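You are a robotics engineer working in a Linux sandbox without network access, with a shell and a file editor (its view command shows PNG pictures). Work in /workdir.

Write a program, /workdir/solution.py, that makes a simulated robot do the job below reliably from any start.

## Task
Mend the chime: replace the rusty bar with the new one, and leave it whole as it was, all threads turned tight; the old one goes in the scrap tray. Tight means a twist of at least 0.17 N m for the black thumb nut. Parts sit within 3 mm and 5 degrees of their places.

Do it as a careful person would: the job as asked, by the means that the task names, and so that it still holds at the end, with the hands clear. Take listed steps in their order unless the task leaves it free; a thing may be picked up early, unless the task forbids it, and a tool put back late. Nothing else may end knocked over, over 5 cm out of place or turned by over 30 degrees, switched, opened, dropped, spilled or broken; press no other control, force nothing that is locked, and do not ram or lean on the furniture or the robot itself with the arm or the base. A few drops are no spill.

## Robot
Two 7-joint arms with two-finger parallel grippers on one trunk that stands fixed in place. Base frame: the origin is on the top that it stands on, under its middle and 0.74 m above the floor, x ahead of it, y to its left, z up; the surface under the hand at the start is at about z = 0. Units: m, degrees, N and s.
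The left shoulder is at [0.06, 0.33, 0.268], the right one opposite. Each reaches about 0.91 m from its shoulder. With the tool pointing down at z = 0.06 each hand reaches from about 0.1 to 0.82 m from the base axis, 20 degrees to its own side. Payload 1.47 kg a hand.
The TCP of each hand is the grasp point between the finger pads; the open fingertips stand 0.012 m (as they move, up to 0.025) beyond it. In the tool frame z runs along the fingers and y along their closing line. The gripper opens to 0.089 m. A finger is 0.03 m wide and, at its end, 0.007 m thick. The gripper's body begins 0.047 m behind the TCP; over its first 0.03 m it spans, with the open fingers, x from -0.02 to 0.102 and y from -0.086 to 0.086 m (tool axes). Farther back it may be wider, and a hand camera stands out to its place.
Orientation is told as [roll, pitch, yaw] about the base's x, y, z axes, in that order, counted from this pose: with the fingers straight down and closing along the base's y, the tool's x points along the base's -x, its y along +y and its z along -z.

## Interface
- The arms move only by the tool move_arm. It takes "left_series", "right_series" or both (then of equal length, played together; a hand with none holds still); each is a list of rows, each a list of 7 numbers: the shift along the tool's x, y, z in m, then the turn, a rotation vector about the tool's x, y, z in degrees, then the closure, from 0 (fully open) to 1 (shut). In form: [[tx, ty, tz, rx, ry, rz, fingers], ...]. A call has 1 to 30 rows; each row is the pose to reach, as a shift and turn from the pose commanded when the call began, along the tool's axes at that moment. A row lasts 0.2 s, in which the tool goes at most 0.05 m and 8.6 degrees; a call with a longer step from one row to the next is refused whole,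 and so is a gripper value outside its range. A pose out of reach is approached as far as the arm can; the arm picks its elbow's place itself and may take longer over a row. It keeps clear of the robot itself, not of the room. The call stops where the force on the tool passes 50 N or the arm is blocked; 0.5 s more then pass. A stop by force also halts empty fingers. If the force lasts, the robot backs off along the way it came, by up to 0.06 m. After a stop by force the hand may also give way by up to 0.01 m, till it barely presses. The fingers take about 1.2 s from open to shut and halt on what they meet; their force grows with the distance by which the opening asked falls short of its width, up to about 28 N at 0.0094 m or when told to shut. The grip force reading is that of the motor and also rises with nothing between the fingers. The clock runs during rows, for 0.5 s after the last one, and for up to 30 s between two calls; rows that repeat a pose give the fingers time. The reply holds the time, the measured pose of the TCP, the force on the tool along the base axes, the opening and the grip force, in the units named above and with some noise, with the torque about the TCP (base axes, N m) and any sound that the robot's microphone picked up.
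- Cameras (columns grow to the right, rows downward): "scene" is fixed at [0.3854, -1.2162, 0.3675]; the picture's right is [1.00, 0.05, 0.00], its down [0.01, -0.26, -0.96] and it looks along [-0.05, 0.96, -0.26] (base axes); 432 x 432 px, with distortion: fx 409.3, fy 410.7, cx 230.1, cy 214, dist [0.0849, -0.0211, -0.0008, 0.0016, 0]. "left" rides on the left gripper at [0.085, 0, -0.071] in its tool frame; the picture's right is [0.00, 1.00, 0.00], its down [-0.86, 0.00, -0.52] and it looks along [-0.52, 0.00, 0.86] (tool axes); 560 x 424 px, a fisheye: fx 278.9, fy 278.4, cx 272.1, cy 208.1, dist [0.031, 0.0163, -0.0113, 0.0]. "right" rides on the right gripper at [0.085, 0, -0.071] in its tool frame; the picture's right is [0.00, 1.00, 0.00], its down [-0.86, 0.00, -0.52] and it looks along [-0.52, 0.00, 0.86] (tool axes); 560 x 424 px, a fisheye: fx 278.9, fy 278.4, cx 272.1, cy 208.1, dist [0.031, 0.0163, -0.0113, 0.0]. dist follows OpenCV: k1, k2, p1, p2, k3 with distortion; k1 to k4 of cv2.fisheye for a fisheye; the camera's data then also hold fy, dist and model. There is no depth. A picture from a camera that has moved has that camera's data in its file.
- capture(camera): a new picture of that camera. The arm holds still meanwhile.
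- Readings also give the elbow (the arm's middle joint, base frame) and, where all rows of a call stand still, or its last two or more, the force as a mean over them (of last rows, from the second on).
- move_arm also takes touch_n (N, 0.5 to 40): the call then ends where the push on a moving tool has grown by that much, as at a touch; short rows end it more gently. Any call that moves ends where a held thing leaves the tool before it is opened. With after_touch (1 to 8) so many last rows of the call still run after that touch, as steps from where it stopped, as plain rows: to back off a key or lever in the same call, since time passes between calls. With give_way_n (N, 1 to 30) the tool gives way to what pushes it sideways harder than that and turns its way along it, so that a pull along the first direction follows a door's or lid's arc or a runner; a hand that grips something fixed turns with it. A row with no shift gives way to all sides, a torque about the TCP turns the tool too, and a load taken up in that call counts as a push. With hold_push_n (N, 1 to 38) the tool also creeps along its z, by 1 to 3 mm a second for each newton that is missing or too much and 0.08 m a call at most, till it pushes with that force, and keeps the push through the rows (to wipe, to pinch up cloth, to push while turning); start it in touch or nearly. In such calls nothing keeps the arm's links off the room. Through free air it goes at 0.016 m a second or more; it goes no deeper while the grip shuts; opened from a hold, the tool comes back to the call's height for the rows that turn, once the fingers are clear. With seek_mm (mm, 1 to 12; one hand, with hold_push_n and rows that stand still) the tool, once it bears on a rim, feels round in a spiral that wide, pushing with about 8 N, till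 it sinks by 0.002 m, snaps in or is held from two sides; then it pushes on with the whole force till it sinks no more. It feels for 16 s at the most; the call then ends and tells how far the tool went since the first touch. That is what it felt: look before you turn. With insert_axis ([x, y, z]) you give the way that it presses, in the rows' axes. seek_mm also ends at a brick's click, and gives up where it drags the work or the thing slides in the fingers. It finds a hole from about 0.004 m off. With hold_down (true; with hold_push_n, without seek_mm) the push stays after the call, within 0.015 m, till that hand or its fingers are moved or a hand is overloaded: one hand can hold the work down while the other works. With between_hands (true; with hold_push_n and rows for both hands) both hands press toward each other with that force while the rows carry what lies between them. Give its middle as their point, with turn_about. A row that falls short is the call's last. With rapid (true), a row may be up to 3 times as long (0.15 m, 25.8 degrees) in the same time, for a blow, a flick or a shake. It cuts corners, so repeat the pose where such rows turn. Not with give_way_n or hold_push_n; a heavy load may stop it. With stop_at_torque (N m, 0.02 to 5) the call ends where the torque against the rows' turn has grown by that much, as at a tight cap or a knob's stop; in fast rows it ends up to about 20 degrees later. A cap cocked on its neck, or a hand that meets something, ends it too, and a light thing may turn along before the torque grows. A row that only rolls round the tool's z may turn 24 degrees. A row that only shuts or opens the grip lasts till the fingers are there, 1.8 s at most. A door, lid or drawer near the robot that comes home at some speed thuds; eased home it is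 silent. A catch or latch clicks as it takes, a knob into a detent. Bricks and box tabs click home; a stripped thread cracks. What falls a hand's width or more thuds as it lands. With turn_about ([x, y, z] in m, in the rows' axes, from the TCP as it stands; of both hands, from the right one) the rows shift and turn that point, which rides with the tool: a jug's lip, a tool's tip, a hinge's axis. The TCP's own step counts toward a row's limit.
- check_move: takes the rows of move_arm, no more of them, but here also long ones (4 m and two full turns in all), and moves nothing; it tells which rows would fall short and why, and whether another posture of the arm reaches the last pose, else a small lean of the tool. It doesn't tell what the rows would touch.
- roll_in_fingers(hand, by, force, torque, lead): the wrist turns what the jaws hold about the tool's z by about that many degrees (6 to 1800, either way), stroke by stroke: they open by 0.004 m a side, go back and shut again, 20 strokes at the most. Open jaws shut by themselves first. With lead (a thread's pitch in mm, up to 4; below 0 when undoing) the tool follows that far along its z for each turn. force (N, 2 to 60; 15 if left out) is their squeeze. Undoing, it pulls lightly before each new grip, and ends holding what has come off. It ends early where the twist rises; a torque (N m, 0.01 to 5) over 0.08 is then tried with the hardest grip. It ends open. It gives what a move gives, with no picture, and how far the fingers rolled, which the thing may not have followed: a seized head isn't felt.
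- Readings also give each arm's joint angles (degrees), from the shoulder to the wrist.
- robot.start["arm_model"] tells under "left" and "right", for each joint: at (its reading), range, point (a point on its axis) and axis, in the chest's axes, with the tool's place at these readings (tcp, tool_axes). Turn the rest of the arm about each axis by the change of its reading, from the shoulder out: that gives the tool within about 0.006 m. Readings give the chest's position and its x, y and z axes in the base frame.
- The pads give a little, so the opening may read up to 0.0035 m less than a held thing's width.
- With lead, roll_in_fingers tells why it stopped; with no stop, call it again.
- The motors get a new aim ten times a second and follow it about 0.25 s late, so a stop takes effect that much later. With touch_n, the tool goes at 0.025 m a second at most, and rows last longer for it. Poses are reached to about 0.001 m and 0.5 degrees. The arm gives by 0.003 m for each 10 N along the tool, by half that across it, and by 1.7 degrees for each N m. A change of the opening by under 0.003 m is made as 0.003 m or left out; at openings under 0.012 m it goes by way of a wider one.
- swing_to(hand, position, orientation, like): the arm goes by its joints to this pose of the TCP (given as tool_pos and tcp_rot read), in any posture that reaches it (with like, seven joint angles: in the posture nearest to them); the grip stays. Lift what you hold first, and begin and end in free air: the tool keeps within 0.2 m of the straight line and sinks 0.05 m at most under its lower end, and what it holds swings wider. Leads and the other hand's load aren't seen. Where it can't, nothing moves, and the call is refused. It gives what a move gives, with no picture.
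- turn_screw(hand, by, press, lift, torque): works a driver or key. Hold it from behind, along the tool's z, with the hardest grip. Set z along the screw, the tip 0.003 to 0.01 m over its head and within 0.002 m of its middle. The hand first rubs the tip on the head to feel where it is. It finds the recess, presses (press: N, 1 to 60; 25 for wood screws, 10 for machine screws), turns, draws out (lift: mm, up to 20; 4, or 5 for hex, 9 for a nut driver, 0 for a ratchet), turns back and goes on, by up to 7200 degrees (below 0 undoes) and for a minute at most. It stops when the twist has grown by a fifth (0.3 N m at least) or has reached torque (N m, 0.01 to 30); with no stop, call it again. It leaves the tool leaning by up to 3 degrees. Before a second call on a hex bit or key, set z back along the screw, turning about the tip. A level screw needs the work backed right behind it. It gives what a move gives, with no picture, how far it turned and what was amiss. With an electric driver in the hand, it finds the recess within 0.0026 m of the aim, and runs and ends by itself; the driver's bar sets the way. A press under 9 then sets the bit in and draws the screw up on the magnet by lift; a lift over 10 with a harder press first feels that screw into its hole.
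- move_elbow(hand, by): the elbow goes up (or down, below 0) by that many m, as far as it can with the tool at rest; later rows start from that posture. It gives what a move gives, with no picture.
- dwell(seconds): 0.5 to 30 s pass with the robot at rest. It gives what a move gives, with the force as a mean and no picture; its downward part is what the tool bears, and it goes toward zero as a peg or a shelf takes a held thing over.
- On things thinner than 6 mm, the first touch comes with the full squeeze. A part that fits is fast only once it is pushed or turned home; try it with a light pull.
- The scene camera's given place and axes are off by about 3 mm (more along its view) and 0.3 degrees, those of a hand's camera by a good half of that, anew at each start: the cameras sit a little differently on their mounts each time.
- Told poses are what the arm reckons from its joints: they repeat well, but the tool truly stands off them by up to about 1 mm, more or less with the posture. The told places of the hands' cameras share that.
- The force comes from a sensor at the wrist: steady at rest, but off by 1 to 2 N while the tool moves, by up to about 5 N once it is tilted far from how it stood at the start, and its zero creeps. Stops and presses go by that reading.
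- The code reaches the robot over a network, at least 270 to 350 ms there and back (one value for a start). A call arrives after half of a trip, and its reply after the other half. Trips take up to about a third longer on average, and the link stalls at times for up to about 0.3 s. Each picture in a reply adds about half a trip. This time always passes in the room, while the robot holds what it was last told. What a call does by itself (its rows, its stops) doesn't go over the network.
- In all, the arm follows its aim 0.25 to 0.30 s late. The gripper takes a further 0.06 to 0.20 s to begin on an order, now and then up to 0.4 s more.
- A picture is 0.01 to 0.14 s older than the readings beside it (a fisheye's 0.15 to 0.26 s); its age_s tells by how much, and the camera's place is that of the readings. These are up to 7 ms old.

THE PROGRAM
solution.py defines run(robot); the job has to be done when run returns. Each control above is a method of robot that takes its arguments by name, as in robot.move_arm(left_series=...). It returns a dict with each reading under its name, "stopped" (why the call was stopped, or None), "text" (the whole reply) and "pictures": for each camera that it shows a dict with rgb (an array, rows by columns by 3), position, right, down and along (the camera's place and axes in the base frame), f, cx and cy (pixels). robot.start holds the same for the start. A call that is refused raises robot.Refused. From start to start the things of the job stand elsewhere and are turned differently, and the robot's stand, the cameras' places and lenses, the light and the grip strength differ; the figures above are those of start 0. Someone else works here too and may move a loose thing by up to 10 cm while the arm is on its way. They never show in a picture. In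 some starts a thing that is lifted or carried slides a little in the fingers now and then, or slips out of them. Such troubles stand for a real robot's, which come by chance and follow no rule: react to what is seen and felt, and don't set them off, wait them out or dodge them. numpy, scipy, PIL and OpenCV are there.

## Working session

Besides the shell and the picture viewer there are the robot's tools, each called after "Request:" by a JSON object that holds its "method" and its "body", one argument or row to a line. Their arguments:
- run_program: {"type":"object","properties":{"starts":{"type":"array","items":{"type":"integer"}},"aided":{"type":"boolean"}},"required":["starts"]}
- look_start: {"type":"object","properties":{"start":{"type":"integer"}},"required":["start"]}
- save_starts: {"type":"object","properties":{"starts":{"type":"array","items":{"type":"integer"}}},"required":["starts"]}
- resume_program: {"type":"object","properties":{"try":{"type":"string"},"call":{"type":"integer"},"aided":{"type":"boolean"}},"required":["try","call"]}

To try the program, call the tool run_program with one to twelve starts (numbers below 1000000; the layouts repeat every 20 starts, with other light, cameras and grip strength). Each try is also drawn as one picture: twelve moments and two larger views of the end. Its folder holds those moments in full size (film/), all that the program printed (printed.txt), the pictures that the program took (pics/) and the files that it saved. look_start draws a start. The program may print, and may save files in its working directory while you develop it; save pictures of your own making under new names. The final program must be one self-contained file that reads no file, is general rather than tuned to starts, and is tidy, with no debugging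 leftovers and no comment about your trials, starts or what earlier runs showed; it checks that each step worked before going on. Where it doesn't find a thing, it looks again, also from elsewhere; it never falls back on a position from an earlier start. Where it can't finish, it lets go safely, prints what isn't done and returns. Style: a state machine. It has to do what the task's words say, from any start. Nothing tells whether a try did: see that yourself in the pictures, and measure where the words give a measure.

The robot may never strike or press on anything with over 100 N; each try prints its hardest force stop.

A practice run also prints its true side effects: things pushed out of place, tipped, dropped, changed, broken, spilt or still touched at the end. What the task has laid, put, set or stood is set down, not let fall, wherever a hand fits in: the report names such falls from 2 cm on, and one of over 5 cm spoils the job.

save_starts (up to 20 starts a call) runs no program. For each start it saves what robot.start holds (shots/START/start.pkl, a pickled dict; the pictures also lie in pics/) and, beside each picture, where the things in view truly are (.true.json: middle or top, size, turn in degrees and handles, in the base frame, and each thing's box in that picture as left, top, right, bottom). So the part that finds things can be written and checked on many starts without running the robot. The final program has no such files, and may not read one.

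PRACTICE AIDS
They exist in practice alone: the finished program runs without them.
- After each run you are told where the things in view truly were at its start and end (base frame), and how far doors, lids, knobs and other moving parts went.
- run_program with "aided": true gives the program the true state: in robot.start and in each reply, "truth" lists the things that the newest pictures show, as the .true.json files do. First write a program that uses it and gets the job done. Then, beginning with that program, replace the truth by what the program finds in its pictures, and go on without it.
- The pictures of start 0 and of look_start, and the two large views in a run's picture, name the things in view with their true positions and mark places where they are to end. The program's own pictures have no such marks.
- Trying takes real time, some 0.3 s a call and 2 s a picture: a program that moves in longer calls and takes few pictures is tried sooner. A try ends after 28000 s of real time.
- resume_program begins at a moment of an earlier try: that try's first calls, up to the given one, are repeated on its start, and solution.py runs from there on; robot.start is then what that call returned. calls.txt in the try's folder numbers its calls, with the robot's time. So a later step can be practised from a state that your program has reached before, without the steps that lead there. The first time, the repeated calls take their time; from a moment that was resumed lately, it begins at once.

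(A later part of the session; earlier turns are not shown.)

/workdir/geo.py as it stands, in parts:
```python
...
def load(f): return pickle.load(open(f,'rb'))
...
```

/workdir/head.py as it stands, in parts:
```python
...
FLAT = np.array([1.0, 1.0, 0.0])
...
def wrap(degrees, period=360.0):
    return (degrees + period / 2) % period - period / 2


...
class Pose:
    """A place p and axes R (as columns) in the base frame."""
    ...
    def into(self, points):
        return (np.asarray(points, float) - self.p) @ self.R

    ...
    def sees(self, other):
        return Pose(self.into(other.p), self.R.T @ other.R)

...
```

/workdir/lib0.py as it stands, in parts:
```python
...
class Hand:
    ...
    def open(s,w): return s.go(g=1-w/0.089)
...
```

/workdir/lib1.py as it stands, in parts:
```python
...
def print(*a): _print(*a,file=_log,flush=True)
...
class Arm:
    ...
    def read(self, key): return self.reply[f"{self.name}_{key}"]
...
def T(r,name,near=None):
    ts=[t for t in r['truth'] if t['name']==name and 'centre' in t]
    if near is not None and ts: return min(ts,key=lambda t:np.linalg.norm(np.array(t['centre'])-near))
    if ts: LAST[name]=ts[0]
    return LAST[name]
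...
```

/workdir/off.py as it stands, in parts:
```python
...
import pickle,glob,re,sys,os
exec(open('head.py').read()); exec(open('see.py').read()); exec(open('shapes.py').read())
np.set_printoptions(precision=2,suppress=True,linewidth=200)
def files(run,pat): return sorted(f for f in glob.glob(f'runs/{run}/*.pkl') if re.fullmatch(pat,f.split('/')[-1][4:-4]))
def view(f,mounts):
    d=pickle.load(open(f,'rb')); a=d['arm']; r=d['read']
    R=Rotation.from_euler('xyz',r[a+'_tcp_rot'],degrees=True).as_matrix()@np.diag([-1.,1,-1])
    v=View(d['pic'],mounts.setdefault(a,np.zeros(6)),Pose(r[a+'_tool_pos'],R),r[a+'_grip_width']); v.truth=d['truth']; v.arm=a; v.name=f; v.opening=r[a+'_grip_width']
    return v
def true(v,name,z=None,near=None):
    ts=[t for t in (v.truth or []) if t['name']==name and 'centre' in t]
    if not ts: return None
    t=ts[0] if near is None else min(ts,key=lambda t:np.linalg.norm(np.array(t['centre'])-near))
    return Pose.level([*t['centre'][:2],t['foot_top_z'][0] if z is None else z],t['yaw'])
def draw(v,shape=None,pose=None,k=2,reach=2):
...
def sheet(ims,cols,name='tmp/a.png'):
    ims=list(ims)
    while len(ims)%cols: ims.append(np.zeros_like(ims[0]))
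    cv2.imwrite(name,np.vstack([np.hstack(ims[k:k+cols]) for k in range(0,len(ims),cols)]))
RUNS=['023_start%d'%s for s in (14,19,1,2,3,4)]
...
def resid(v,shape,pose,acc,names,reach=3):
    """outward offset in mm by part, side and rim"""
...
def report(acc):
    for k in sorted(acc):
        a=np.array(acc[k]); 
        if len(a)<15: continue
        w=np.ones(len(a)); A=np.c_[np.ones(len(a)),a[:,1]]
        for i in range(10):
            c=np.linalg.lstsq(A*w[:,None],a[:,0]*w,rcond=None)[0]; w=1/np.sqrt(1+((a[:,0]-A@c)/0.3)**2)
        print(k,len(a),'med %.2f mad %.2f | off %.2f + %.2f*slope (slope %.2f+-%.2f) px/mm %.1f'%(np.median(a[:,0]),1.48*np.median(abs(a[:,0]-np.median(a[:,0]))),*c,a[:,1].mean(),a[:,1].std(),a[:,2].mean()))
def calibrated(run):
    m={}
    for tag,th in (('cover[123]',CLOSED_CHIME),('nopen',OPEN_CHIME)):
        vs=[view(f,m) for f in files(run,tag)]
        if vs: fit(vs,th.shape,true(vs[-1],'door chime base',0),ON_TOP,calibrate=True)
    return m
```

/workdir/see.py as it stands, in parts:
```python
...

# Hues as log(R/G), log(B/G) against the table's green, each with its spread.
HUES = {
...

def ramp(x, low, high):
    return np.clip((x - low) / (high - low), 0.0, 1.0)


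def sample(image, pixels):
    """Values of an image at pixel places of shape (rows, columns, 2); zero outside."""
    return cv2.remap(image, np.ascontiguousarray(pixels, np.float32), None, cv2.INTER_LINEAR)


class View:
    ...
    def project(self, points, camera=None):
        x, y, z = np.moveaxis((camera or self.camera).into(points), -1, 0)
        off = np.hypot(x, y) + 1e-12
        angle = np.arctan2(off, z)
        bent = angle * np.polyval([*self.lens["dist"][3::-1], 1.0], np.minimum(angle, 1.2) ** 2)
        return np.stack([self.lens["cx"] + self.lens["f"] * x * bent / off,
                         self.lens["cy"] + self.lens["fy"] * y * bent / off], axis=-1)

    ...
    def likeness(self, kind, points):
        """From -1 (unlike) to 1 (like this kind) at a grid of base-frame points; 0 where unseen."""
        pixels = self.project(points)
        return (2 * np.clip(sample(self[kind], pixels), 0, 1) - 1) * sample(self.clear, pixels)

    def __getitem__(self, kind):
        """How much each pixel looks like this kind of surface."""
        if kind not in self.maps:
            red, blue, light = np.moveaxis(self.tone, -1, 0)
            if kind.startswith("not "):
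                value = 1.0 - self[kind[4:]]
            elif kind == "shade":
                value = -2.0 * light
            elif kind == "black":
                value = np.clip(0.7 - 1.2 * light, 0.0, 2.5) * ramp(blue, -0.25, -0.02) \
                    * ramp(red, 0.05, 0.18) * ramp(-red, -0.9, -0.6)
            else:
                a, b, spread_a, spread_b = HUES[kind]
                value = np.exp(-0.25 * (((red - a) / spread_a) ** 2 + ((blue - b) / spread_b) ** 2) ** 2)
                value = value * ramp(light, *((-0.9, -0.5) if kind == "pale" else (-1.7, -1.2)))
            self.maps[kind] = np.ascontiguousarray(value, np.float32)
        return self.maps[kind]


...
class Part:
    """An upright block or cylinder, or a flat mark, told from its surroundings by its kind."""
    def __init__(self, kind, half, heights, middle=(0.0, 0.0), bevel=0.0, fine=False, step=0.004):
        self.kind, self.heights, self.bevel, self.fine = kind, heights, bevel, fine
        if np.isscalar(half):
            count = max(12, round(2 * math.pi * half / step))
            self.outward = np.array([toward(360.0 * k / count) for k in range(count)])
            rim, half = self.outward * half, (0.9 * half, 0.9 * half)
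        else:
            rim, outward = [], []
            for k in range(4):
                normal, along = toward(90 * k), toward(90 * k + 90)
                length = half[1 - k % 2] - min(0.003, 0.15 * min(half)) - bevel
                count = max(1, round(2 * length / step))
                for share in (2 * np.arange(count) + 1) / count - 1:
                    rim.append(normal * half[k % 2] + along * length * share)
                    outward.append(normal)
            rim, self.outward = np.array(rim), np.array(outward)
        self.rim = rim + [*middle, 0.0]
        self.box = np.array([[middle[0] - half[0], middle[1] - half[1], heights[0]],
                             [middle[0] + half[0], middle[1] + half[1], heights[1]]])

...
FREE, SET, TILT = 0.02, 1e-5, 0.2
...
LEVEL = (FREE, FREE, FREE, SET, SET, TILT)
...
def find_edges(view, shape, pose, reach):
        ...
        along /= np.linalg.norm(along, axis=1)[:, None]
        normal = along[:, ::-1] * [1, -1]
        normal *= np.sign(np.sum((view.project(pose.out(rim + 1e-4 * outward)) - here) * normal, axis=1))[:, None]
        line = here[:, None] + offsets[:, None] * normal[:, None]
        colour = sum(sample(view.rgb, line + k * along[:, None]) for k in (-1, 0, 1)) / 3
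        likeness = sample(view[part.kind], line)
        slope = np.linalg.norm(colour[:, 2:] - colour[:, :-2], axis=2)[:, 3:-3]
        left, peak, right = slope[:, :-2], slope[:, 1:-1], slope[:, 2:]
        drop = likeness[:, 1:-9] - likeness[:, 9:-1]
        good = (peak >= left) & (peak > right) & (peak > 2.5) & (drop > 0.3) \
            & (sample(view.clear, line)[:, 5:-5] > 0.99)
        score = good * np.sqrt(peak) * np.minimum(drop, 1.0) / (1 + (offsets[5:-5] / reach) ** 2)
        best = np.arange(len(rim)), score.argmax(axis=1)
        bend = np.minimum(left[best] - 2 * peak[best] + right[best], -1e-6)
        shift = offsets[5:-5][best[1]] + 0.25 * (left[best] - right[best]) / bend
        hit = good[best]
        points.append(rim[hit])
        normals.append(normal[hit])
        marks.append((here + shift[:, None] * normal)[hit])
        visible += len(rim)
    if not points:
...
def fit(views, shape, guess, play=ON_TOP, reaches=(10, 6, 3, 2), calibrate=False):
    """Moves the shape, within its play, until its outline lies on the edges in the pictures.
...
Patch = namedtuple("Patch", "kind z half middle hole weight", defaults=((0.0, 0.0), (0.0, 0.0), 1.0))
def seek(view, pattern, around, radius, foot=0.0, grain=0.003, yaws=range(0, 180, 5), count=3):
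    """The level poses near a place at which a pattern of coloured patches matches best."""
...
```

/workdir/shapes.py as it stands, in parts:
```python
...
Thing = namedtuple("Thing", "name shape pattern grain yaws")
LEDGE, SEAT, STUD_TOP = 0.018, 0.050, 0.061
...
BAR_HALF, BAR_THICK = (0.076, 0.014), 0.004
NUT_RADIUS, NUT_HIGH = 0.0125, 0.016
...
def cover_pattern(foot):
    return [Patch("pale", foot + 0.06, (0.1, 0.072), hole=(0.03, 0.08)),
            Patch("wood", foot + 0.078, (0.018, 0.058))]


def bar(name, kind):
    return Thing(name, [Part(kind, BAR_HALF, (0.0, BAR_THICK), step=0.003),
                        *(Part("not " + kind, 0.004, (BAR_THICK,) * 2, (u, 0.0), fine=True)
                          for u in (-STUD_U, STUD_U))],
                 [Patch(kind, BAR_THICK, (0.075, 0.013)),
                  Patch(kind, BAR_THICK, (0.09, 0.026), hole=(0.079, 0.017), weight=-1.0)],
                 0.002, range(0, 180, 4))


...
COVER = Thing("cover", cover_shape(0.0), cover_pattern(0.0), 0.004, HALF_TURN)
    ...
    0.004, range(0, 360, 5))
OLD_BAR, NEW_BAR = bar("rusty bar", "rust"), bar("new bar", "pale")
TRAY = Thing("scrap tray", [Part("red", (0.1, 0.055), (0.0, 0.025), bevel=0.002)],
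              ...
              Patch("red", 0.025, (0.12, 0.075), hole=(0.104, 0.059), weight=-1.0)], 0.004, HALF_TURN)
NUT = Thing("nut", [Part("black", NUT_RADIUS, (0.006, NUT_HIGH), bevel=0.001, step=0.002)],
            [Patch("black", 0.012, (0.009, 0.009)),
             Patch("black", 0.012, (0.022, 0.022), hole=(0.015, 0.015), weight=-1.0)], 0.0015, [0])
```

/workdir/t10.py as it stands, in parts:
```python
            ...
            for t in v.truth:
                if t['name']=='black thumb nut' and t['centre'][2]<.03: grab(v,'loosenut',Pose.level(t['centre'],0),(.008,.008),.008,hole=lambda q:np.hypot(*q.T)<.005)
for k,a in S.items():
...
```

```bash
cd /workdir && python - <<'E'
s=open('see.py').read()
a=s.index('# Hues as'); b=s.index('def ramp')
s=s[:a]+'''# Ranges of log(R/G) and of log(B/G), taken against the green of the table.
HUES = {
    "green": ((-0.30, 0.14), (-0.35, 0.20)),
    "wood": ((0.41, 0.84), (-1.70, -0.06)),
    "pale": ((0.15, 0.44), (-0.10, 0.45)),
    "black": ((0.11, 0.55), (-0.17, 0.55)),
    "brass": ((0.25, 0.60), (-3.00, -0.25)),
    "rust": ((0.79, 1.35), (-4.00, -0.45)),
    "red": ((1.15, 6.00), (-0.45, 3.00)),
}


'''+s[b:]
a=s.index('            elif kind == "black":'); b=s.index('            self.maps[kind] = ')
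s=s[:a]+'''            else:
                value = within(red, *HUES[kind][0], 0.05) * within(blue, *HUES[kind][1], 0.1)
                if kind == "pale":
                    value *= ramp(light, -0.7, -0.3)
                elif kind == "black":
                    value *= np.clip(0.7 - 1.2 * light, 0.0, 2.5)
'''+s[b:]
s=s.replace('''def sample(image''','''def within(x, low, high, soft):
    return ramp(np.minimum(x - low, high - x), -soft, soft)


def sample(image''')
open('see.py','w').write(s)
s=open('shapes.py').read()
s=s.replace('''            Patch("wood", foot + 0.078, (0.018, 0.058))]''','''            Patch("wood", foot + 0.078, (0.018, 0.058)),
            Patch("pale", 0.0, (0.19, 0.13), hole=(0.15, 0.1), weight=-0.5)]''')
open('shapes.py','w').write(s)
E
cat > t11.py <<'E'
# nuts and bars: accuracy and residuals
from off import *
acc=defaultdict(list)
for run in RUNS:
    m=calibrated(run); print(run)
    out=[]
    for f in files(run,'loosenut|loosenutlow|nutdown'):
        v=view(f,m); t=true(v,'black thumb nut',near=v.tool.p*FLAT)
        if t is None or t.p[2]>.02: continue
        c=seek(v,NUT.pattern,t.p+[.005,.005,0],.025,LEDGE,NUT.grain,NUT.yaws,1)
        if not c: out.append('none'); continue
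        r=fit([v],NUT.shape,c[0][0],(FREE,FREE,SET,SET,SET,SET),(6,3,2)); resid(v,NUT.shape,r.pose,acc,['nut'])
        out.append('%s %.2f s%.2f %s'%(f.split('/')[-1][:3]+f[-7:-4],c[0][1],r.share,(r.pose.p-t.p)[:2]*1000))
    print('  ',' | '.join(out)); out=[]
    for f in files(run,'new|newlow|old|oldlow'):
        v=view(f,m); th=NEW_BAR if 'new' in f else OLD_BAR; t=true(v,th.name,.0173 if th is NEW_BAR else .05)
        c=seek(v,th.pattern,t.p+[.005,.005,0],.03,t.p[2],th.grain,th.yaws,1)
        if not c: out.append('none'); continue
        r=fit([v],th.shape,c[0][0],LEVEL); resid(v,th.shape,r.pose,acc,[th.name,th.name+'hole',th.name+'hole'])
        out.append('%s %.2f s%.2f %s %.1f'%(f.split('/')[-1][:-4],c[0][1],r.share,t.into(r.pose.p)*1000,wrap(r.pose.yaw-t.yaw,180)))
    print('  ',' | '.join(out))
report(acc)
E
python t11.py
```

```text
023_start14
   031own 0.88 s0.77 [0.26 0.43] | 036own 0.92 s0.67 [ 0.67 -0.14] | 063nut 0.88 s0.64 [-0.11  0.29] | 064nut 0.81 s0.51 [-0.36  0.55] | 065low 0.51 s0.23 [-2.25  1.88] | 075nut 0.88 s0.72 [ 0.38 -0.45] | 076nut 0.80 s0.56 [ 0.26 -0.37] | 077low 0.49 s0.36 [ 0.43 -0.49]
   042_old 0.90 s0.78 [-1.34 -2.41 -9.33] -0.6 | 043_old 0.87 s0.83 [ 0.57 -0.39 -0.36] -0.5 | 044_oldlow 0.78 s0.75 [ 0.7  -0.41 -0.  ] -0.4 | 051_new 0.97 s0.90 [ 0.07 -0.35 -0.76] -0.5 | 052_new 0.97 s0.90 [ 0.16 -0.63 -0.49] -0.4 | 053_newlow 0.93 s0.88 [-0.27 -0.77  0.1 ] -0.4
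023_start19
   031own 0.91 s0.67 [ 1.   -0.43] | 036own 0.94 s0.64 [ 1.35 -0.52] | 063nut 0.92 s0.64 [1.53 0.18] | 064nut 0.89 s0.44 [1.26 0.14] | 065low 0.62 s0.41 [ 0.91 -0.63] | 075nut 0.91 s0.64 [ 0.85 -0.09] | 076nut 0.87 s0.44 [ 0.51 -0.13] | 077low 0.66 s0.49 [ 0.28 -0.32]
   042_old 0.89 s0.78 [-1.28 -2.22 -7.45] -0.2 | 043_old 0.87 s0.80 [ 0.42 -0.24  0.18] -0.1 | 044_oldlow 0.77 s0.81 [ 0.4  -0.35  0.55] -0.1 | 051_new 0.97 s0.91 [-0.06 -0.95  0.17] 0.5 | 052_new 0.97 s0.90 [-0.07 -0.66  0.2 ] 0.5 | 053_newlow 0.93 s0.89 [-0.24 -0.64  0.22] 0.5
023_start1
   031own 0.91 s0.64 [-1.08  0.2 ] | 036own 0.95 s0.64 [-0.73 -0.22] | 063nut 0.96 s0.64 [-0.65 -0.23] | 064nut 0.93 s0.51 [-0.95 -0.18] | 065low 0.73 s0.51 [-1.55  0.36] | 075nut 0.94 s0.59 [-0.8   0.31] | 076nut 0.91 s0.41 [-1.04  0.61] | 077low 0.71 s0.46 [-1.34  0.71]
   042_old 0.89 s0.78 [-0.58 -2.31 -8.97] -0.2 | 043_old 0.88 s0.82 [ 0.95 -0.33  0.11] -0.1 | 044_oldlow 0.77 s0.78 [ 1.08 -1.01 -0.  ] -0.0 | 051_new 0.98 s0.91 [ 1.35  0.23 -0.27] 0.5 | 052_new 0.98 s0.90 [ 1.4  -0.31 -0.08] 0.5 | 053_newlow 0.94 s0.90 [ 1.01 -0.44  0.46] 0.5
023_start2
   031own 0.93 s0.59 [-0.18 -0.54] | 036own 0.94 s0.59 [-0.94 -0.64] | 063nut 0.95 s0.56 [-0.94 -0.62] | 064nut 0.93 s0.41 [-1.35 -0.11] | 065low 0.70 s0.46 [-1.75  0.21] | 075nut 0.94 s0.62 [-0.94 -0.65] | 076nut 0.91 s0.44 [-1.17 -0.39] | 077low 0.70 s0.31 [-1.41  0.04]
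   042_old 0.92 s0.78 [-1.84 -2.68 -8.2 ] -0.3 | 043_old 0.89 s0.86 [-0.13 -0.74  0.22] -0.2 | 044_oldlow 0.77 s0.84 [ 0.01 -0.73  0.5 ] -0.2 | 051_new 0.98 s0.92 [-0.53 -0.7  -0.52] 0.3 | 052_new 0.98 s0.93 [-0.77 -0.62 -0.13] 0.4 | 053_newlow 0.94 s0.90 [-0.74 -1.08 -0.05] 0.4
023_start3
   031own 0.95 s0.54 [-0.55  0.48] | 036own 0.96 s0.56 [-0.17  0.53] | 063nut 0.96 s0.56 [-0.81 -0.18] | 064nut 0.92 s0.38 [-0.82  0.09] | 065low 0.50 s0.00 [ 0.5 -1. ] | 075nut 0.96 s0.56 [-0.04  0.78] | 076nut 0.94 s0.23 [-0.91  0.5 ] | none
   042_old 0.92 s0.75 [-1.62 -2.81 -9.08] -0.4 | 043_old 0.86 s0.88 [ 0.41 -1.06  0.03] -0.3 | 044_oldlow 0.76 s0.79 [ 0.94 -1.11  0.19] -0.3 | 051_new 0.96 s0.93 [ 1.59 -0.84 -0.95] -0.3 | 052_new 0.97 s0.91 [ 1.36 -0.81  0.14] -0.2 | 053_newlow 0.92 s0.88 [ 1.38 -1.15  0.05] -0.2
023_start4
   031own 0.90 s0.56 [-0.67  0.21] | 036own 0.90 s0.56 [-0.56  0.91] | 063nut 0.90 s0.56 [-0.33  0.23] | 064nut 0.91 s0.38 [-0.42  0.65] | none | 075nut 0.89 s0.54 [-0.06  0.29] | 076nut 0.85 s0.26 [-0.3   0.36] | none
   042_old 0.91 s0.78 [-1.14 -2.8  -8.96] -0.3 | 043_old 0.88 s0.89 [ 0.87 -0.81  0.39] -0.2 | 044_oldlow 0.78 s0.80 [ 0.84 -0.98  0.24] -0.2 | 051_new 0.98 s0.97 [ 0.1   0.28 -0.62] 0.1 | 052_new 0.98 s0.96 [ 0.35 -0.25 -0.43] 0.2 | 053_newlow 0.93 s0.95 [-0.04 -0.44 -0.23] 0.2
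('new bar', 'u', 'away') 152 med 0.05 mad 0.18 | off -0.01 + 0.06*slope (slope 1.21+-0.56) px/mm 0.8
('new bar', 'u', 'face') 136 med 0.01 mad 0.07 | off 0.00 + 0.22*slope (slope 0.06+-0.03) px/mm 2.3
('new bar', 'v', 'away') 1568 med -0.01 mad 0.12 | off 0.05 + -0.45*slope (slope 0.13+-0.05) px/mm 1.9
('new bar', 'v', 'face') 196 med -0.05 mad 0.15 | off 0.02 + -1.33*slope (slope 0.06+-0.06) px/mm 1.2
('new barhole', 'r', 'away') 242 med -0.67 mad 0.44 | off -0.42 + -0.82*slope (slope 0.41+-0.40) px/mm 1.7
('new barhole', 'r', 'face') 190 med -0.40 mad 0.27 | off -0.64 + 0.49*slope (slope 0.45+-0.38) px/mm 1.6
('nut', 'r', 'away') 864 med 0.03 mad 0.10 | off 0.08 + -0.10*slope (slope 0.48+-0.29) px/mm 1.5
('nut', 'r', 'face') 81 med 0.06 mad 0.22 | off 0.07 + 0.13*slope (slope 0.16+-0.16) px/mm 1.6
('rusty bar', 'u', 'away') 97 med 0.16 mad 0.14 | off 0.06 + 0.08*slope (slope 1.62+-0.33) px/mm 0.8
('rusty bar', 'u', 'face') 144 med 0.01 mad 0.04 | off 0.06 + -0.40*slope (slope 0.12+-0.06) px/mm 2.3
('rusty bar', 'v', 'away') 1297 med -0.03 mad 0.11 | off -0.06 + 0.17*slope (slope 0.18+-0.08) px/mm 1.9
('rusty bar', 'v', 'face') 294 med 0.01 mad 0.26 | off -0.27 + 1.59*slope (slope 0.18+-0.01) px/mm 1.2
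('rusty barhole', 'r', 'away') 170 med -0.20 mad 0.95 | off -0.32 + 0.74*slope (slope 0.33+-0.27) px/mm 1.8
('rusty barhole', 'r', 'face') 121 med -0.50 mad 0.47 | off -0.53 + 0.23*slope (slope 0.50+-0.42) px/mm 1.8
```

```bash
cd /workdir && cat > t12.py <<'E'
from off import *
ims=[]
def crop(v,shape,pose,k=7,w=420,reach=3,off=(0,0,.008)):
    im=draw(v,shape,pose,k=k,reach=reach); x,y=(v.project(pose.out(off))*k).astype(int); im=cv2.copyMakeBorder(im,w,w,w,w,cv2.BORDER_CONSTANT)
    return im[y+w//2:y+w//2+w,x+w//2:x+w//2+w]
if __name__=='__main__':
  for run in (RUNS[1],RUNS[4]):
    m=calibrated(run)
    for n in ('063','064','065','066'):
        v=view(glob.glob(f'runs/{run}/{n}_*')[0],m); t=true(v,'black thumb nut',LEDGE,near=v.tool.p*FLAT); r=fit([v],NUT.shape,t,(FREE,FREE,SET,SET,SET,SET),(3,2))
        ims.append(crop(v,NUT.shape,r.pose,k=5))
  v=view(glob.glob(f'runs/{run}/042_*')[0],m); t=true(v,'rusty bar',.05)
  ims+=[crop(v,OLD_BAR.shape,t,k=5,off=(u,0,0)) for u in(.045,-.04)]
  v=view(glob.glob(f'runs/{run}/053_*')[0],m); t=fit([v],NEW_BAR.shape,true(v,'new bar',.0173),LEVEL).pose
  ims+=[crop(v,NEW_BAR.shape,t,k=5,off=(u,0,0)) for u in(.055,-.05)]
  sheet(ims,4)
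E
python t12.py
```

```text
(no output)
```

View /workdir/tmp/a.png

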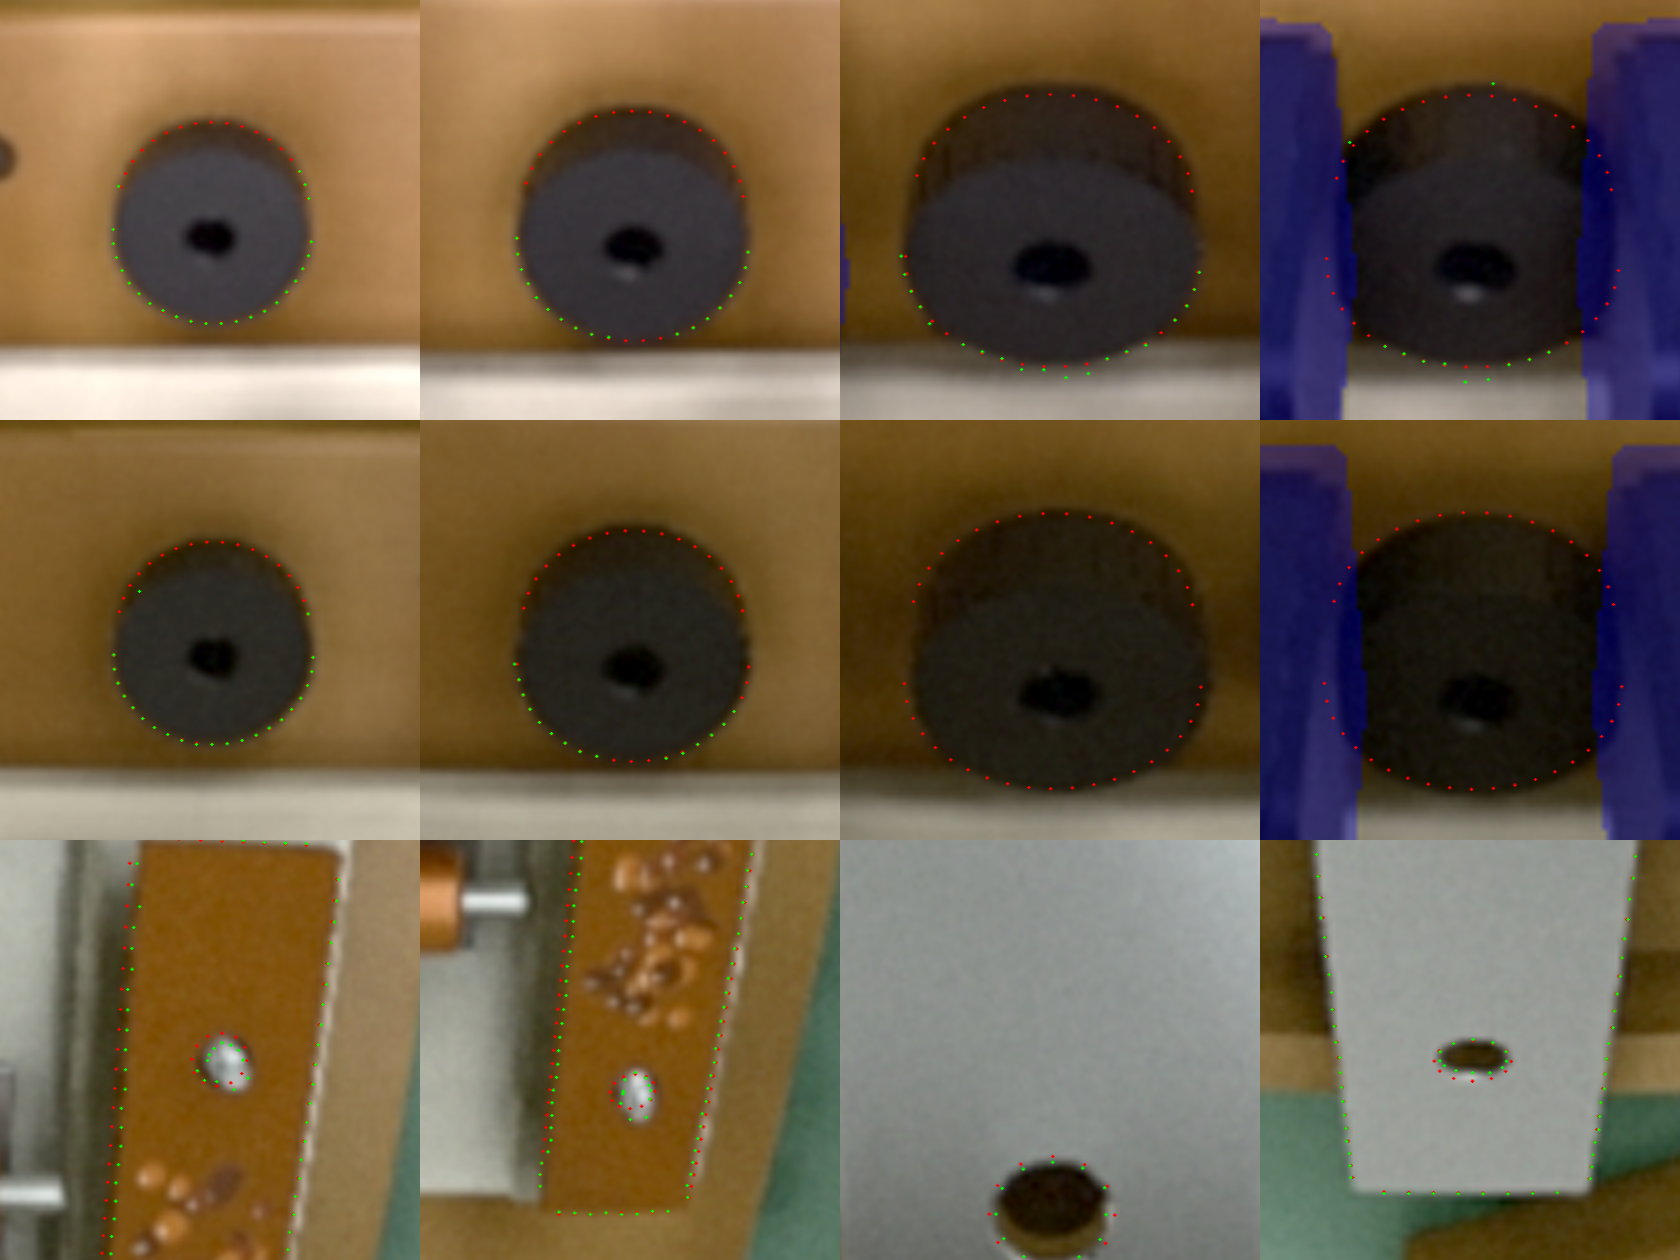

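```bash
cd /workdir && cat > t13.py <<'E'
from off import *
from scipy.optimize import least_squares
rows=[];keys={}
for run in RUNS:
    for f in files(run,'cover[123]|cover|coverlow|ncover.*|open|nopen|overnut|old|oldlow|loosenut.*|nutheld|done|withnew'):
        d=pickle.load(open(f,'rb')); a=d['arm']; s=d['read']; pic=d['pic']
        R=Rotation.from_euler('xyz',s[a+'_tcp_rot'],degrees=True).as_matrix()@np.diag([-1.,1,-1]); C=np.column_stack([pic['right'],pic['down'],pic['along']])
        rows.append((keys.setdefault((run,a),len(keys)),np.array(s[a+'_tool_pos']),R,np.array(pic['position']),C))
Ms=np.array([r[2].T@r[4] for r in rows]); M=Rotation.from_matrix(Ms).mean(); print(np.round(M.as_matrix(),5)*1000, np.std((M.inv()*Rotation.from_matrix(Ms)).as_rotvec(degrees=True),axis=0))
M=M.as_matrix()
def res(x): return np.concatenate([(r[3]-r[1]-(r[4]@M.T)@x[:3]-x[3+3*r[0]:6+3*r[0]])*1000 for r in rows]+[x[5::3]*100])
o=least_squares(res,np.r_[.085,0,-.071,np.zeros(3*len(keys))],loss='soft_l1',f_scale=.2)
print(o.x[:3]*1000, np.median(abs(res(o.x)[:-len(keys)].reshape(-1,3)),axis=0)*1.48)
for k,i in keys.items(): print(k,o.x[3+3*i:6+3*i]*1000)
E
python t13.py
```

```text
[[   0.32 -856.07 -516.87]
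 [1000.      0.47   -0.16]
 [   0.38 -516.87  856.07]] [0.07 0.07 0.07]
[ 85.04   0.03 -70.93] [0.21 0.18 0.21]
('023_start14', 'left') [ 0.19 -0.26  0.28]
('023_start14', 'right') [-0.44 -0.94 -0.12]
('023_start19', 'right') [ 0.91 -0.09 -0.15]
('023_start19', 'left') [0.28 0.17 0.12]
('023_start1', 'left') [0.42 0.1  0.09]
('023_start1', 'right') [ 0.51 -0.49 -0.35]
('023_start2', 'left') [-0.02 -0.21  0.23]
('023_start2', 'right') [-0.83 -0.32 -0.09]
('023_start3', 'left') [0.25 0.03 0.13]
('023_start3', 'right') [ 0.05 -0.5  -0.18]
('023_start4', 'left') [0.12 0.32 0.3 ]
('023_start4', 'right') [ 0.65 -0.11 -0.1 ]
```

```bash
cd /workdir && python - <<'E'
s=open('see.py').read()
s=s.replace('''    "black": ((0.11, 0.55), (-0.17, 0.55)),
''','')
a=s.index('            if kind.startswith("not ")'); b=s.index('            self.maps[kind] = ')
s=s[:a]+'''            if kind == "shade":
                value = -2.0 * light
            elif kind == "black":
                value = 0.3 - 2.0 * light - 2.0 * np.hypot(red - 0.3, blue - 0.2)
            else:
                value = within(red, *HUES[kind][0], 0.05) * within(blue, *HUES[kind][1], 0.1)
                if kind in ("pale", "steel"):
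                    value *= ramp(light, -0.7, -0.3)
'''+s[b:]
s=s.replace('''    "brass": ((''','''    "steel": ((0.15, 0.44), (-0.05, 0.45)),
    "brass": ((''')
s=s.replace('''        drop = likeness[:, 1:-9] - likeness[:, 9:-1]
''','''        drop = likeness[:, 1:-9] - likeness[:, 9:-1]
        if part.kind == "steel":
            shade = sample(view["shade"], line)
            drop = np.maximum(drop, likeness[:, 1:-9] * np.minimum(2 * np.abs(shade[:, 1:-9] - shade[:, 9:-1]), 0.7))
''')
s=s.replace("count = max(1, round(2 * length / step))","count = max(1 if fine else 16, round(2 * length / step))")
s=s.replace("(peak > 2.5)","(peak > 1.5)")
open('see.py','w').write(s)
s=open('shapes.py').read()
a=s.index('    return Thing(name, [Part(kind, BAR_HALF'); b=s.index('                 [Patch(kind, BAR_THICK, (0.075')
s=s[:a]+'''    return Thing(name, [Part(kind, BAR_HALF, (0.0, BAR_THICK), step=0.005)],
'''+s[b:]
s=s.replace('bar("new bar", "pale")','bar("new bar", "steel")')
s=s.replace('''NUT = Thing("nut", [Part("black", NUT_RADIUS, (0.006, NUT_HIGH), bevel=0.001, step=0.002)],''','''BORE = Part("shade", 0.0033, (NUT_HIGH, NUT_HIGH), fine=True, step=0.0013)
NUT = Thing("nut", [Part("black", NUT_RADIUS, (0.006, NUT_HIGH), bevel=0.0005, step=0.002), BORE],''')
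open('shapes.py','w').write(s)
s=open('t11.py').read()
s=s.replace("acc,['nut'])","acc,['nut','bore'])").replace("if not c: out.append('none'); continue\n        r=fit([v],NUT","if not c: c=[(t,0)]\n        r=fit([v],NUT").replace("'%s %.2f s%.2f %s'%(f.split('/')[-1][:3]+f[-7:-4],c[0][1],r.share,(r.pose.p-t.p)[:2]*1000)","'%s %.2f s%.2f %.1f %.1f'%(f[-7:-4],c[0][1],r.share,*(r.pose.p-t.p)[:2]*1000)")
s=s.replace("'%s %.2f s%.2f %s %.1f'%(f.split('/')[-1][:-4],c[0][1],r.share,t.into(r.pose.p)*1000,","'%s %.2f s%.2f %.1f %.1f %.1f %.1f'%(f[-7:-4],c[0][1],r.share,*t.into(r.pose.p)*1000,")
open('t11.py','w').write(s)
E
python t11.py
```

```text
023_start14
   own 0.97 s0.91 0.4 0.4 | own 0.98 s0.91 0.8 -0.3 | nut 0.99 s0.95 0.0 0.1 | nut 0.95 s0.84 -0.0 0.3 | low 0.73 s0.80 -0.0 0.1 | nut 0.95 s0.91 0.6 -0.6 | nut 0.92 s0.91 0.5 -0.6 | low 0.69 s0.82 0.5 -0.4
   old 0.90 s0.74 0.5 0.4 -0.3 -0.4 | old 0.87 s0.96 0.6 -0.4 -0.2 -0.5 | low 0.78 s0.88 0.7 -0.4 0.1 -0.4 | new 0.98 s1.00 0.1 -0.4 -0.8 -0.5 | new 0.97 s1.00 0.2 -0.7 -0.6 -0.4 | low 0.93 s0.99 -0.3 -0.8 0.1 -0.4
023_start19
   own 0.96 s0.91 1.2 -0.2 | own 0.96 s0.91 1.5 -0.3 | nut 0.96 s0.91 1.7 0.5 | nut 0.92 s0.85 1.6 0.5 | low 0.66 s0.80 1.6 0.2 | nut 0.96 s0.91 1.0 0.2 | nut 0.91 s0.82 0.9 0.3 | low 0.69 s0.82 1.0 0.4
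   old 0.89 s0.80 0.2 -0.2 -0.4 -0.0 | old 0.88 s0.90 0.4 -0.3 0.3 -0.1 | low 0.77 s0.94 0.4 -0.4 0.7 -0.2 | new 0.98 s1.00 -0.1 -1.0 0.1 0.5 | new 0.98 s1.00 -0.1 -0.7 0.1 0.5 | low 0.93 s0.99 -0.2 -0.7 0.3 0.5
023_start1
   own 0.96 s0.91 -0.8 -0.1 | own 0.99 s0.91 -0.5 -0.4 | nut 0.98 s0.91 -0.4 -0.4 | nut 0.97 s0.87 -0.6 -0.6 | low 0.72 s0.78 -0.6 -0.6 | nut 0.97 s0.93 -0.6 0.1 | nut 0.95 s0.80 -0.5 0.2 | low 0.69 s0.76 -0.5 -0.1
   old 0.89 s0.71 1.2 0.4 -0.3 -0.1 | old 0.89 s0.93 1.0 -0.3 0.3 -0.1 | low 0.77 s0.86 1.1 -0.9 0.1 -0.1 | new 0.99 s1.00 1.4 0.3 -0.4 0.5 | new 0.98 s1.00 1.4 -0.3 -0.2 0.5 | low 0.94 s1.00 1.0 -0.4 0.4 0.5
023_start2
   own 0.99 s0.91 0.0 -0.7 | own 1.00 s0.93 -0.8 -0.9 | nut 0.99 s0.95 -0.8 -0.9 | nut 0.97 s0.87 -0.9 -0.6 | low 0.74 s0.73 -0.9 -0.8 | nut 0.99 s1.00 -0.7 -0.9 | nut 0.95 s0.84 -0.8 -0.8 | low 0.72 s0.89 -0.6 -0.6
   old 0.92 s0.74 -0.3 -0.1 -0.1 -0.3 | old 0.89 s0.96 -0.1 -0.7 0.3 -0.2 | low 0.77 s0.93 -0.0 -0.7 0.6 -0.2 | new 0.98 s1.00 -0.6 -0.7 -0.5 0.3 | new 0.98 s1.00 -0.8 -0.6 -0.0 0.4 | low 0.94 s0.99 -0.8 -1.1 0.0 0.4
023_start3
   own 0.99 s1.00 -0.3 0.2 | own 1.00 s0.93 -0.0 0.3 | nut 1.00 s0.93 -0.6 -0.4 | nut 0.99 s0.87 -0.5 -0.3 | low 0.74 s0.78 -0.3 -0.6 | nut 0.99 s0.93 0.2 0.5 | nut 0.99 s0.93 -0.5 0.2 | low 0.72 s0.93 -0.4 0.3
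   old 0.92 s0.73 0.2 0.2 0.2 -0.4 | old 0.87 s0.97 0.4 -1.0 0.1 -0.3 | low 0.76 s0.89 0.9 -1.0 0.3 -0.3 | new 0.96 s1.00 1.6 -0.7 -0.3 -0.3 | new 0.97 s1.00 1.3 -0.7 0.2 -0.2 | low 0.92 s1.00 1.3 -1.0 0.1 -0.2
023_start4
   own 0.99 s0.96 -0.4 0.0 | own 1.00 s0.95 -0.3 0.7 | nut 1.00 s0.91 -0.1 0.0 | nut 0.99 s0.93 -0.1 0.3 | low 0.76 s0.80 -0.3 0.3 | nut 0.98 s0.91 0.1 0.1 | nut 0.99 s0.93 0.2 0.1 | low 0.74 s0.80 0.4 0.1
   old 0.91 s0.78 0.5 -0.1 -0.6 -0.3 | old 0.89 s0.97 0.9 -0.6 0.5 -0.2 | low 0.78 s0.91 0.9 -0.8 0.5 -0.2 | new 0.98 s1.00 0.2 0.4 -0.4 0.1 | new 0.98 s1.00 0.4 -0.1 -0.3 0.1 | low 0.93 s1.00 -0.0 -0.3 -0.0 0.2
('bore', 'r', 'away') 430 med -0.49 mad 0.57 | off -0.17 + -0.87*slope (slope 0.43+-0.30) px/mm 1.7
('bore', 'r', 'face') 338 med -0.04 mad 0.13 | off -0.08 + 0.06*slope (slope 0.49+-0.23) px/mm 1.7
('new bar', 'u', 'away') 304 med 0.04 mad 0.09 | off -0.00 + 0.03*slope (slope 1.21+-0.56) px/mm 0.8
('new bar', 'u', 'face') 272 med 0.00 mad 0.07 | off 0.00 + 0.09*slope (slope 0.06+-0.03) px/mm 2.3
('new bar', 'v', 'away') 960 med -0.01 mad 0.13 | off 0.05 + -0.51*slope (slope 0.13+-0.05) px/mm 1.9
('new bar', 'v', 'face') 120 med -0.05 mad 0.19 | off 0.02 + -1.63*slope (slope 0.05+-0.06) px/mm 1.2
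('nut', 'r', 'away') 1007 med 0.08 mad 0.15 | off -0.07 + 0.39*slope (slope 0.50+-0.30) px/mm 1.6
('nut', 'r', 'face') 834 med 0.03 mad 0.09 | off -0.04 + 0.18*slope (slope 0.37+-0.20) px/mm 1.7
('rusty bar', 'u', 'away') 288 med 0.07 mad 0.14 | off 0.00 + 0.06*slope (slope 1.43+-0.38) px/mm 0.8
('rusty bar', 'u', 'face') 288 med 0.00 mad 0.04 | off 0.01 + -0.02*slope (slope 0.12+-0.06) px/mm 2.3
('rusty bar', 'v', 'away') 793 med -0.05 mad 0.11 | off -0.02 + -0.22*slope (slope 0.18+-0.08) px/mm 1.9
('rusty bar', 'v', 'face') 179 med -1.07 mad 0.29 | off 0.28 + -7.99*slope (slope 0.17+-0.01) px/mm 1.2
```

```bash
cd /workdir && cat > t14.py <<'E'
from off import *
MOUNT=Pose([.085,0,-.071],[[0,-.85607,-.51687],[1,0,0],[0,-.51687,.85607]])
def tool(v):
    R=v.told.R@MOUNT.R.T; return Pose(v.told.p-R@MOUNT.p,R)
for run in RUNS[:4]:
    m=calibrated(run); print(run)
    for pat,th,name,play in (('.*coverheld|coverasideheld|popped',COVER,'chime cover',(.003,.003,.006,.05,.05,.05)),('newheld|oldheld',None,None,(.003,.001,.003,.01,.05,.01)),('.*nutheld',NUT,'black thumb nut',(.002,.0005,.003,SET,SET,SET))):
        out=[]
        for f in files(run,pat):
            v=view(f,m); T=tool(v)
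            if 'newheld' in f: th,name=NEW_BAR,'new bar'
            if 'oldheld' in f: th,name=OLD_BAR,'rusty bar'
            t=true(v,name,near=T.p)
            if t is None: continue
            r=fit([v],th.shape,t,play,(6,3,2)); l=T.sees(r.pose)
            out.append('%s s%.2f %.1f %.1f %.1f t%.1f'%(f.split('/')[-1][:3],r.share,*l.p*1000,l.tilt))
        print('  ',' | '.join(out))
E
python t14.py; ls runs/024_start14/*.pkl runs/023_start14/*.pkl | sed 's/.*start//' | tr '\n' ' ' | cut -c1-300;  ls runs/023_start14/ | tail -22 | tr '\n' ' '
```

```text
023_start14
   012 s0.93 0.8 0.2 85.8 t0.4 | 013 s0.93 0.8 0.3 85.8 t0.3 | 019 s0.94 -0.3 0.1 90.3 t0.6 | 020 s0.92 -0.3 0.1 90.3 t0.8 | 021 s0.87 -0.3 0.1 90.3 t0.0 | 022 s0.92 -0.3 0.1 94.5 t0.0
   045 s0.99 1.1 0.1 19.8 t0.0 | 046 s0.99 1.0 0.0 20.0 t0.4 | 047 s0.97 1.0 0.1 19.8 t0.0 | 049 s0.97 1.2 0.1 19.5 t0.5 | 054 s0.99 0.1 0.1 18.5 t0.6 | 055 s0.93 -0.0 0.1 18.9 t0.5 | 056 s0.87 -0.1 0.1 19.0 t0.2 | 057 s0.86 0.5 0.1 18.7 t0.0 | 058 s0.77 0.0 -0.0 18.3 t0.5 | 059 s0.76 0.1 0.0 18.1 t0.4 | 060 s0.91 -0.1 0.1 18.9 t0.6
   028 s1.00 0.2 -0.2 28.2 t0.8 | 029 s1.00 0.4 -0.1 27.9 t0.0 | 030 s0.88 -0.2 -0.0 28.5 t0.0 | 033 s0.97 0.2 -0.1 27.0 t0.3 | 034 s0.95 0.1 0.0 27.0 t0.4 | 035 s0.90 -1.0 -0.1 28.3 t0.5 | 066 s0.67 -1.9 -0.1 28.3 t0.5 | 067 s0.86 -1.6 -0.1 27.8 t0.4 | 068 s0.88 -1.1 -0.2 27.2 t0.0 | 069 s1.00 -1.3 -0.2 27.4 t0.0 | 070 s0.73 -1.6 -0.1 27.6 t0.0 | 071 s0.61 -1.6 -0.0 27.6 t0.1 | 078 s0.82 0.6 -0.1 26.5 t0.0 | 079 s0.90 0.2 -0.1 27.0 t0.0
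023_start19
   012 s0.99 0.5 0.3 85.6 t0.5 | 013 s0.99 0.4 0.1 85.7 t0.0 | 019 s0.99 -1.3 0.7 90.3 t0.6 | 020 s0.94 -1.3 0.7 90.3 t0.0 | 021 s0.85 -1.3 0.7 90.3 t0.0 | 022 s0.98 -1.3 0.7 90.3 t0.0 | 098 s0.99 -0.6 0.6 86.9 t0.0 | 099 s0.97 -0.6 0.6 86.9 t0.0 | 100 s0.93 -0.6 0.7 91.6 t0.6 | 101 s0.94 -0.6 0.7 91.6 t0.8 | 102 s0.93 -0.5 0.7 91.6 t0.0 | 103 s0.98 -0.6 0.7 91.6 t0.4 | 104 s0.99 -0.4 0.4 91.6 t0.3
   045 s1.00 -1.1 0.7 17.3 t0.3 | 046 s0.97 -1.1 0.7 17.2 t0.0 | 047 s0.93 -1.0 0.8 17.2 t0.0 | 049 s0.97 -0.9 0.7 19.2 t0.0 | 054 s1.00 -0.6 0.8 17.8 t0.2 | 055 s0.89 -0.6 0.7 18.0 t0.0 | 056 s0.97 -0.8 0.8 21.3 t0.7 | 057 s0.97 -0.9 0.8 21.2 t0.6 | 058 s0.96 -0.9 0.7 21.4 t0.5 | 059 s0.96 -0.3 1.1 18.8 t1.2 | 060 s0.93 -0.8 0.8 21.3 t0.0
   028 s1.00 0.6 0.4 26.8 t0.7 | 029 s1.00 0.3 0.3 26.9 t0.6 | 030 s0.90 -0.2 0.4 27.6 t0.0 | 033 s0.97 -0.7 0.3 27.2 t0.0 | 034 s1.00 -0.5 0.3 27.1 t0.0 | 035 s0.90 -1.7 0.2 28.3 t0.1 | 066 s0.59 -0.6 0.3 27.1 t0.7 | 067 s0.88 -0.7 0.4 26.9 t0.2 | 068 s0.88 -0.9 0.3 27.1 t0.5 | 069 s0.90 -0.8 0.2 27.0 t0.0 | 070 s0.66 -0.7 0.2 26.8 t0.0 | 071 s0.70 0.2 0.3 25.9 t0.4 | 078 s0.64 -0.7 0.2 28.2 t0.0 | 079 s0.90 -0.7 0.2 27.8 t0.3 | 080 s0.90 -0.6 0.4 27.4 t0.0 | 081 s0.88 -0.1 0.4 26.9 t0.0 | 082 s0.68 -0.5 0.4 27.1 t0.0 | 083 s0.72 -0.1 0.3 26.7 t0.0
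023_start1
   012 s0.92 -0.2 0.3 86.1 t0.0 | 013 s0.92 -0.2 0.3 86.1 t0.0 | 019 s0.95 1.1 0.8 90.4 t0.0 | 020 s0.92 1.1 0.8 90.3 t0.0 | 021 s0.93 1.1 0.7 90.3 t0.0 | 022 s0.91 1.1 0.8 90.4 t0.0 | 098 s0.96 0.8 0.6 85.1 t0.5 | 099 s0.92 0.7 0.6 85.0 t0.0 | 100 s0.92 0.7 0.5 85.0 t0.0 | 101 s0.91 0.8 0.6 85.1 t0.0 | 102 s0.91 0.8 0.6 85.1 t0.4 | 103 s0.92 0.8 0.6 85.1 t0.0 | 104 s0.93 0.8 0.6 85.1 t0.2
   045 s0.95 0.8 0.5 19.0 t0.4 | 046 s1.00 0.8 0.5 19.1 t0.0 | 047 s1.00 0.8 0.5 19.1 t0.1 | 049 s0.96 1.0 0.4 18.7 t0.2 | 054 s0.97 0.7 0.5 18.2 t0.0 | 055 s0.96 0.7 0.5 18.5 t0.0 | 056 s0.86 0.8 0.5 18.4 t0.0 | 057 s0.82 0.8 0.6 18.2 t0.0 | 058 s0.80 0.8 0.5 18.0 t0.0 | 059 s0.80 0.8 0.5 18.0 t0.0 | 060 s0.81 0.8 0.5 18.1 t0.4
   028 s1.00 -0.7 0.1 26.7 t0.7 | 029 s1.00 -0.4 0.3 26.5 t0.3 | 030 s0.93 -0.1 0.3 26.2 t0.8 | 033 s1.00 0.0 0.2 26.6 t0.7 | 034 s1.00 -0.1 0.1 26.7 t0.5 | 035 s0.90 0.6 0.2 26.2 t0.0 | 066 s0.69 0.4 0.3 26.6 t0.0 | 067 s0.90 0.5 0.1 26.3 t0.5 | 068 s0.95 0.5 0.3 26.3 t0.5 | 069 s0.90 0.8 0.2 25.9 t0.3 | 070 s0.97 0.4 0.2 26.3 t0.4 | 071 s0.90 0.3 0.2 26.5 t0.4 | 078 s0.85 -0.5 0.4 26.3 t0.0 | 079 s0.88 -0.5 0.3 26.4 t0.0 | 080 s0.90 -0.7 0.2 26.5 t0.0 | 081 s1.00 -0.2 0.1 26.1 t0.0 | 082 s0.93 -0.5 0.2 26.2 t0.0 | 083 s0.82 -0.6 0.2 26.3 t0.0
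023_start2
   012 s0.91 0.5 0.1 85.4 t0.1 | 013 s0.91 0.5 0.2 85.6 t0.0 | 019 s0.92 0.2 0.1 90.5 t0.5 | 020 s0.90 0.2 0.0 90.5 t0.5 | 021 s0.89 0.2 0.0 90.4 t0.5 | 022 s0.89 0.2 0.0 90.4 t0.3 | 095 s0.91 0.2 0.2 85.7 t0.4 | 096 s0.86 0.3 0.2 85.6 t0.5 | 097 s0.86 0.2 0.0 92.1 t0.0 | 098 s0.92 0.1 0.0 92.1 t0.2 | 099 s0.91 0.1 0.0 92.1 t0.5 | 100 s0.92 0.1 0.0 92.1 t0.0 | 101 s0.92 0.1 0.1 92.1 t0.0
   045 s1.00 -1.3 -0.1 16.4 t0.7 | 046 s1.00 -1.4 -0.1 16.5 t0.2 | 047 s0.91 -1.4 -0.1 16.6 t0.7 | 049 s1.00 -1.2 -0.0 16.3 t0.5 | 054 s0.96 0.1 -0.1 18.4 t0.5 | 055 s0.90 0.0 -0.1 18.3 t0.6 | 056 s0.87 -0.0 -0.1 18.6 t0.6 | 057 s0.94 -0.0 -0.1 18.2 t0.7 | 058 s0.90 0.0 -0.1 18.0 t0.0 | 059 s0.90 -0.0 -0.0 18.2 t0.0 | 060 s0.87 0.0 -0.1 18.2 t0.2
   028 s0.93 -0.2 0.2 28.8 t0.4 | 029 s0.90 0.2 0.1 28.5 t0.4 | 030 s0.90 0.1 0.2 28.7 t0.0 | 033 s0.90 0.2 0.1 26.0 t0.7 | 034 s0.97 1.2 0.2 25.1 t0.7 | 035 s0.79 1.3 0.1 25.1 t0.4 | 066 s0.83 1.1 0.3 26.2 t0.7 | 067 s0.88 0.6 0.2 26.7 t0.0 | 068 s1.00 0.8 0.1 26.5 t0.0 | 069 s0.97 0.5 0.1 26.7 t0.0 | 070 s0.82 1.3 0.2 26.1 t0.0 | 071 s0.66 1.4 0.0 26.1 t0.0 | 078 s0.97 0.8 0.2 25.5 t0.6 | 079 s0.95 0.5 0.2 25.9 t0.0 | 080 s1.00 0.5 0.1 25.9 t0.5 | 081 s1.00 0.5 0.2 25.9 t0.3 | 082 s0.88 0.4 0.2 26.0 t0.0 | 083 s0.70 0.9 0.2 25.7 t0.3
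14/000_survey.pkl 14/001_survey.pkl 14/002_nearA.pkl 14/003_nearA.pkl 14/004_nearB.pkl 14/005_cover0.pkl 14/006_cover1.pkl 14/007_cover2.pkl 14/008_cover3.pkl 14/009_cover.pkl 14/010_cover.pkl 14/011_coverlow.pkl 14/012_coverheld.pkl 14/013_popped.pkl 14/014_loose.pkl 14/015_loose.pkl 14/016_ncover.
067_nutheld.pkl 068_nutheld.pkl 069_nutheld.pkl 070_nutheld.pkl 071_nutheld.pkl 072_tight.pkl 073_overnut.pkl 074_snug.pkl 075_loosenut.pkl 076_loosenut.pkl 077_loosenutlow.pkl 078_loosenutheld.pkl 079_nutheld.pkl 080_trouble.pkl 081_drop.pkl calls.txt film film.png log.txt pics printed.txt solution.py 
```

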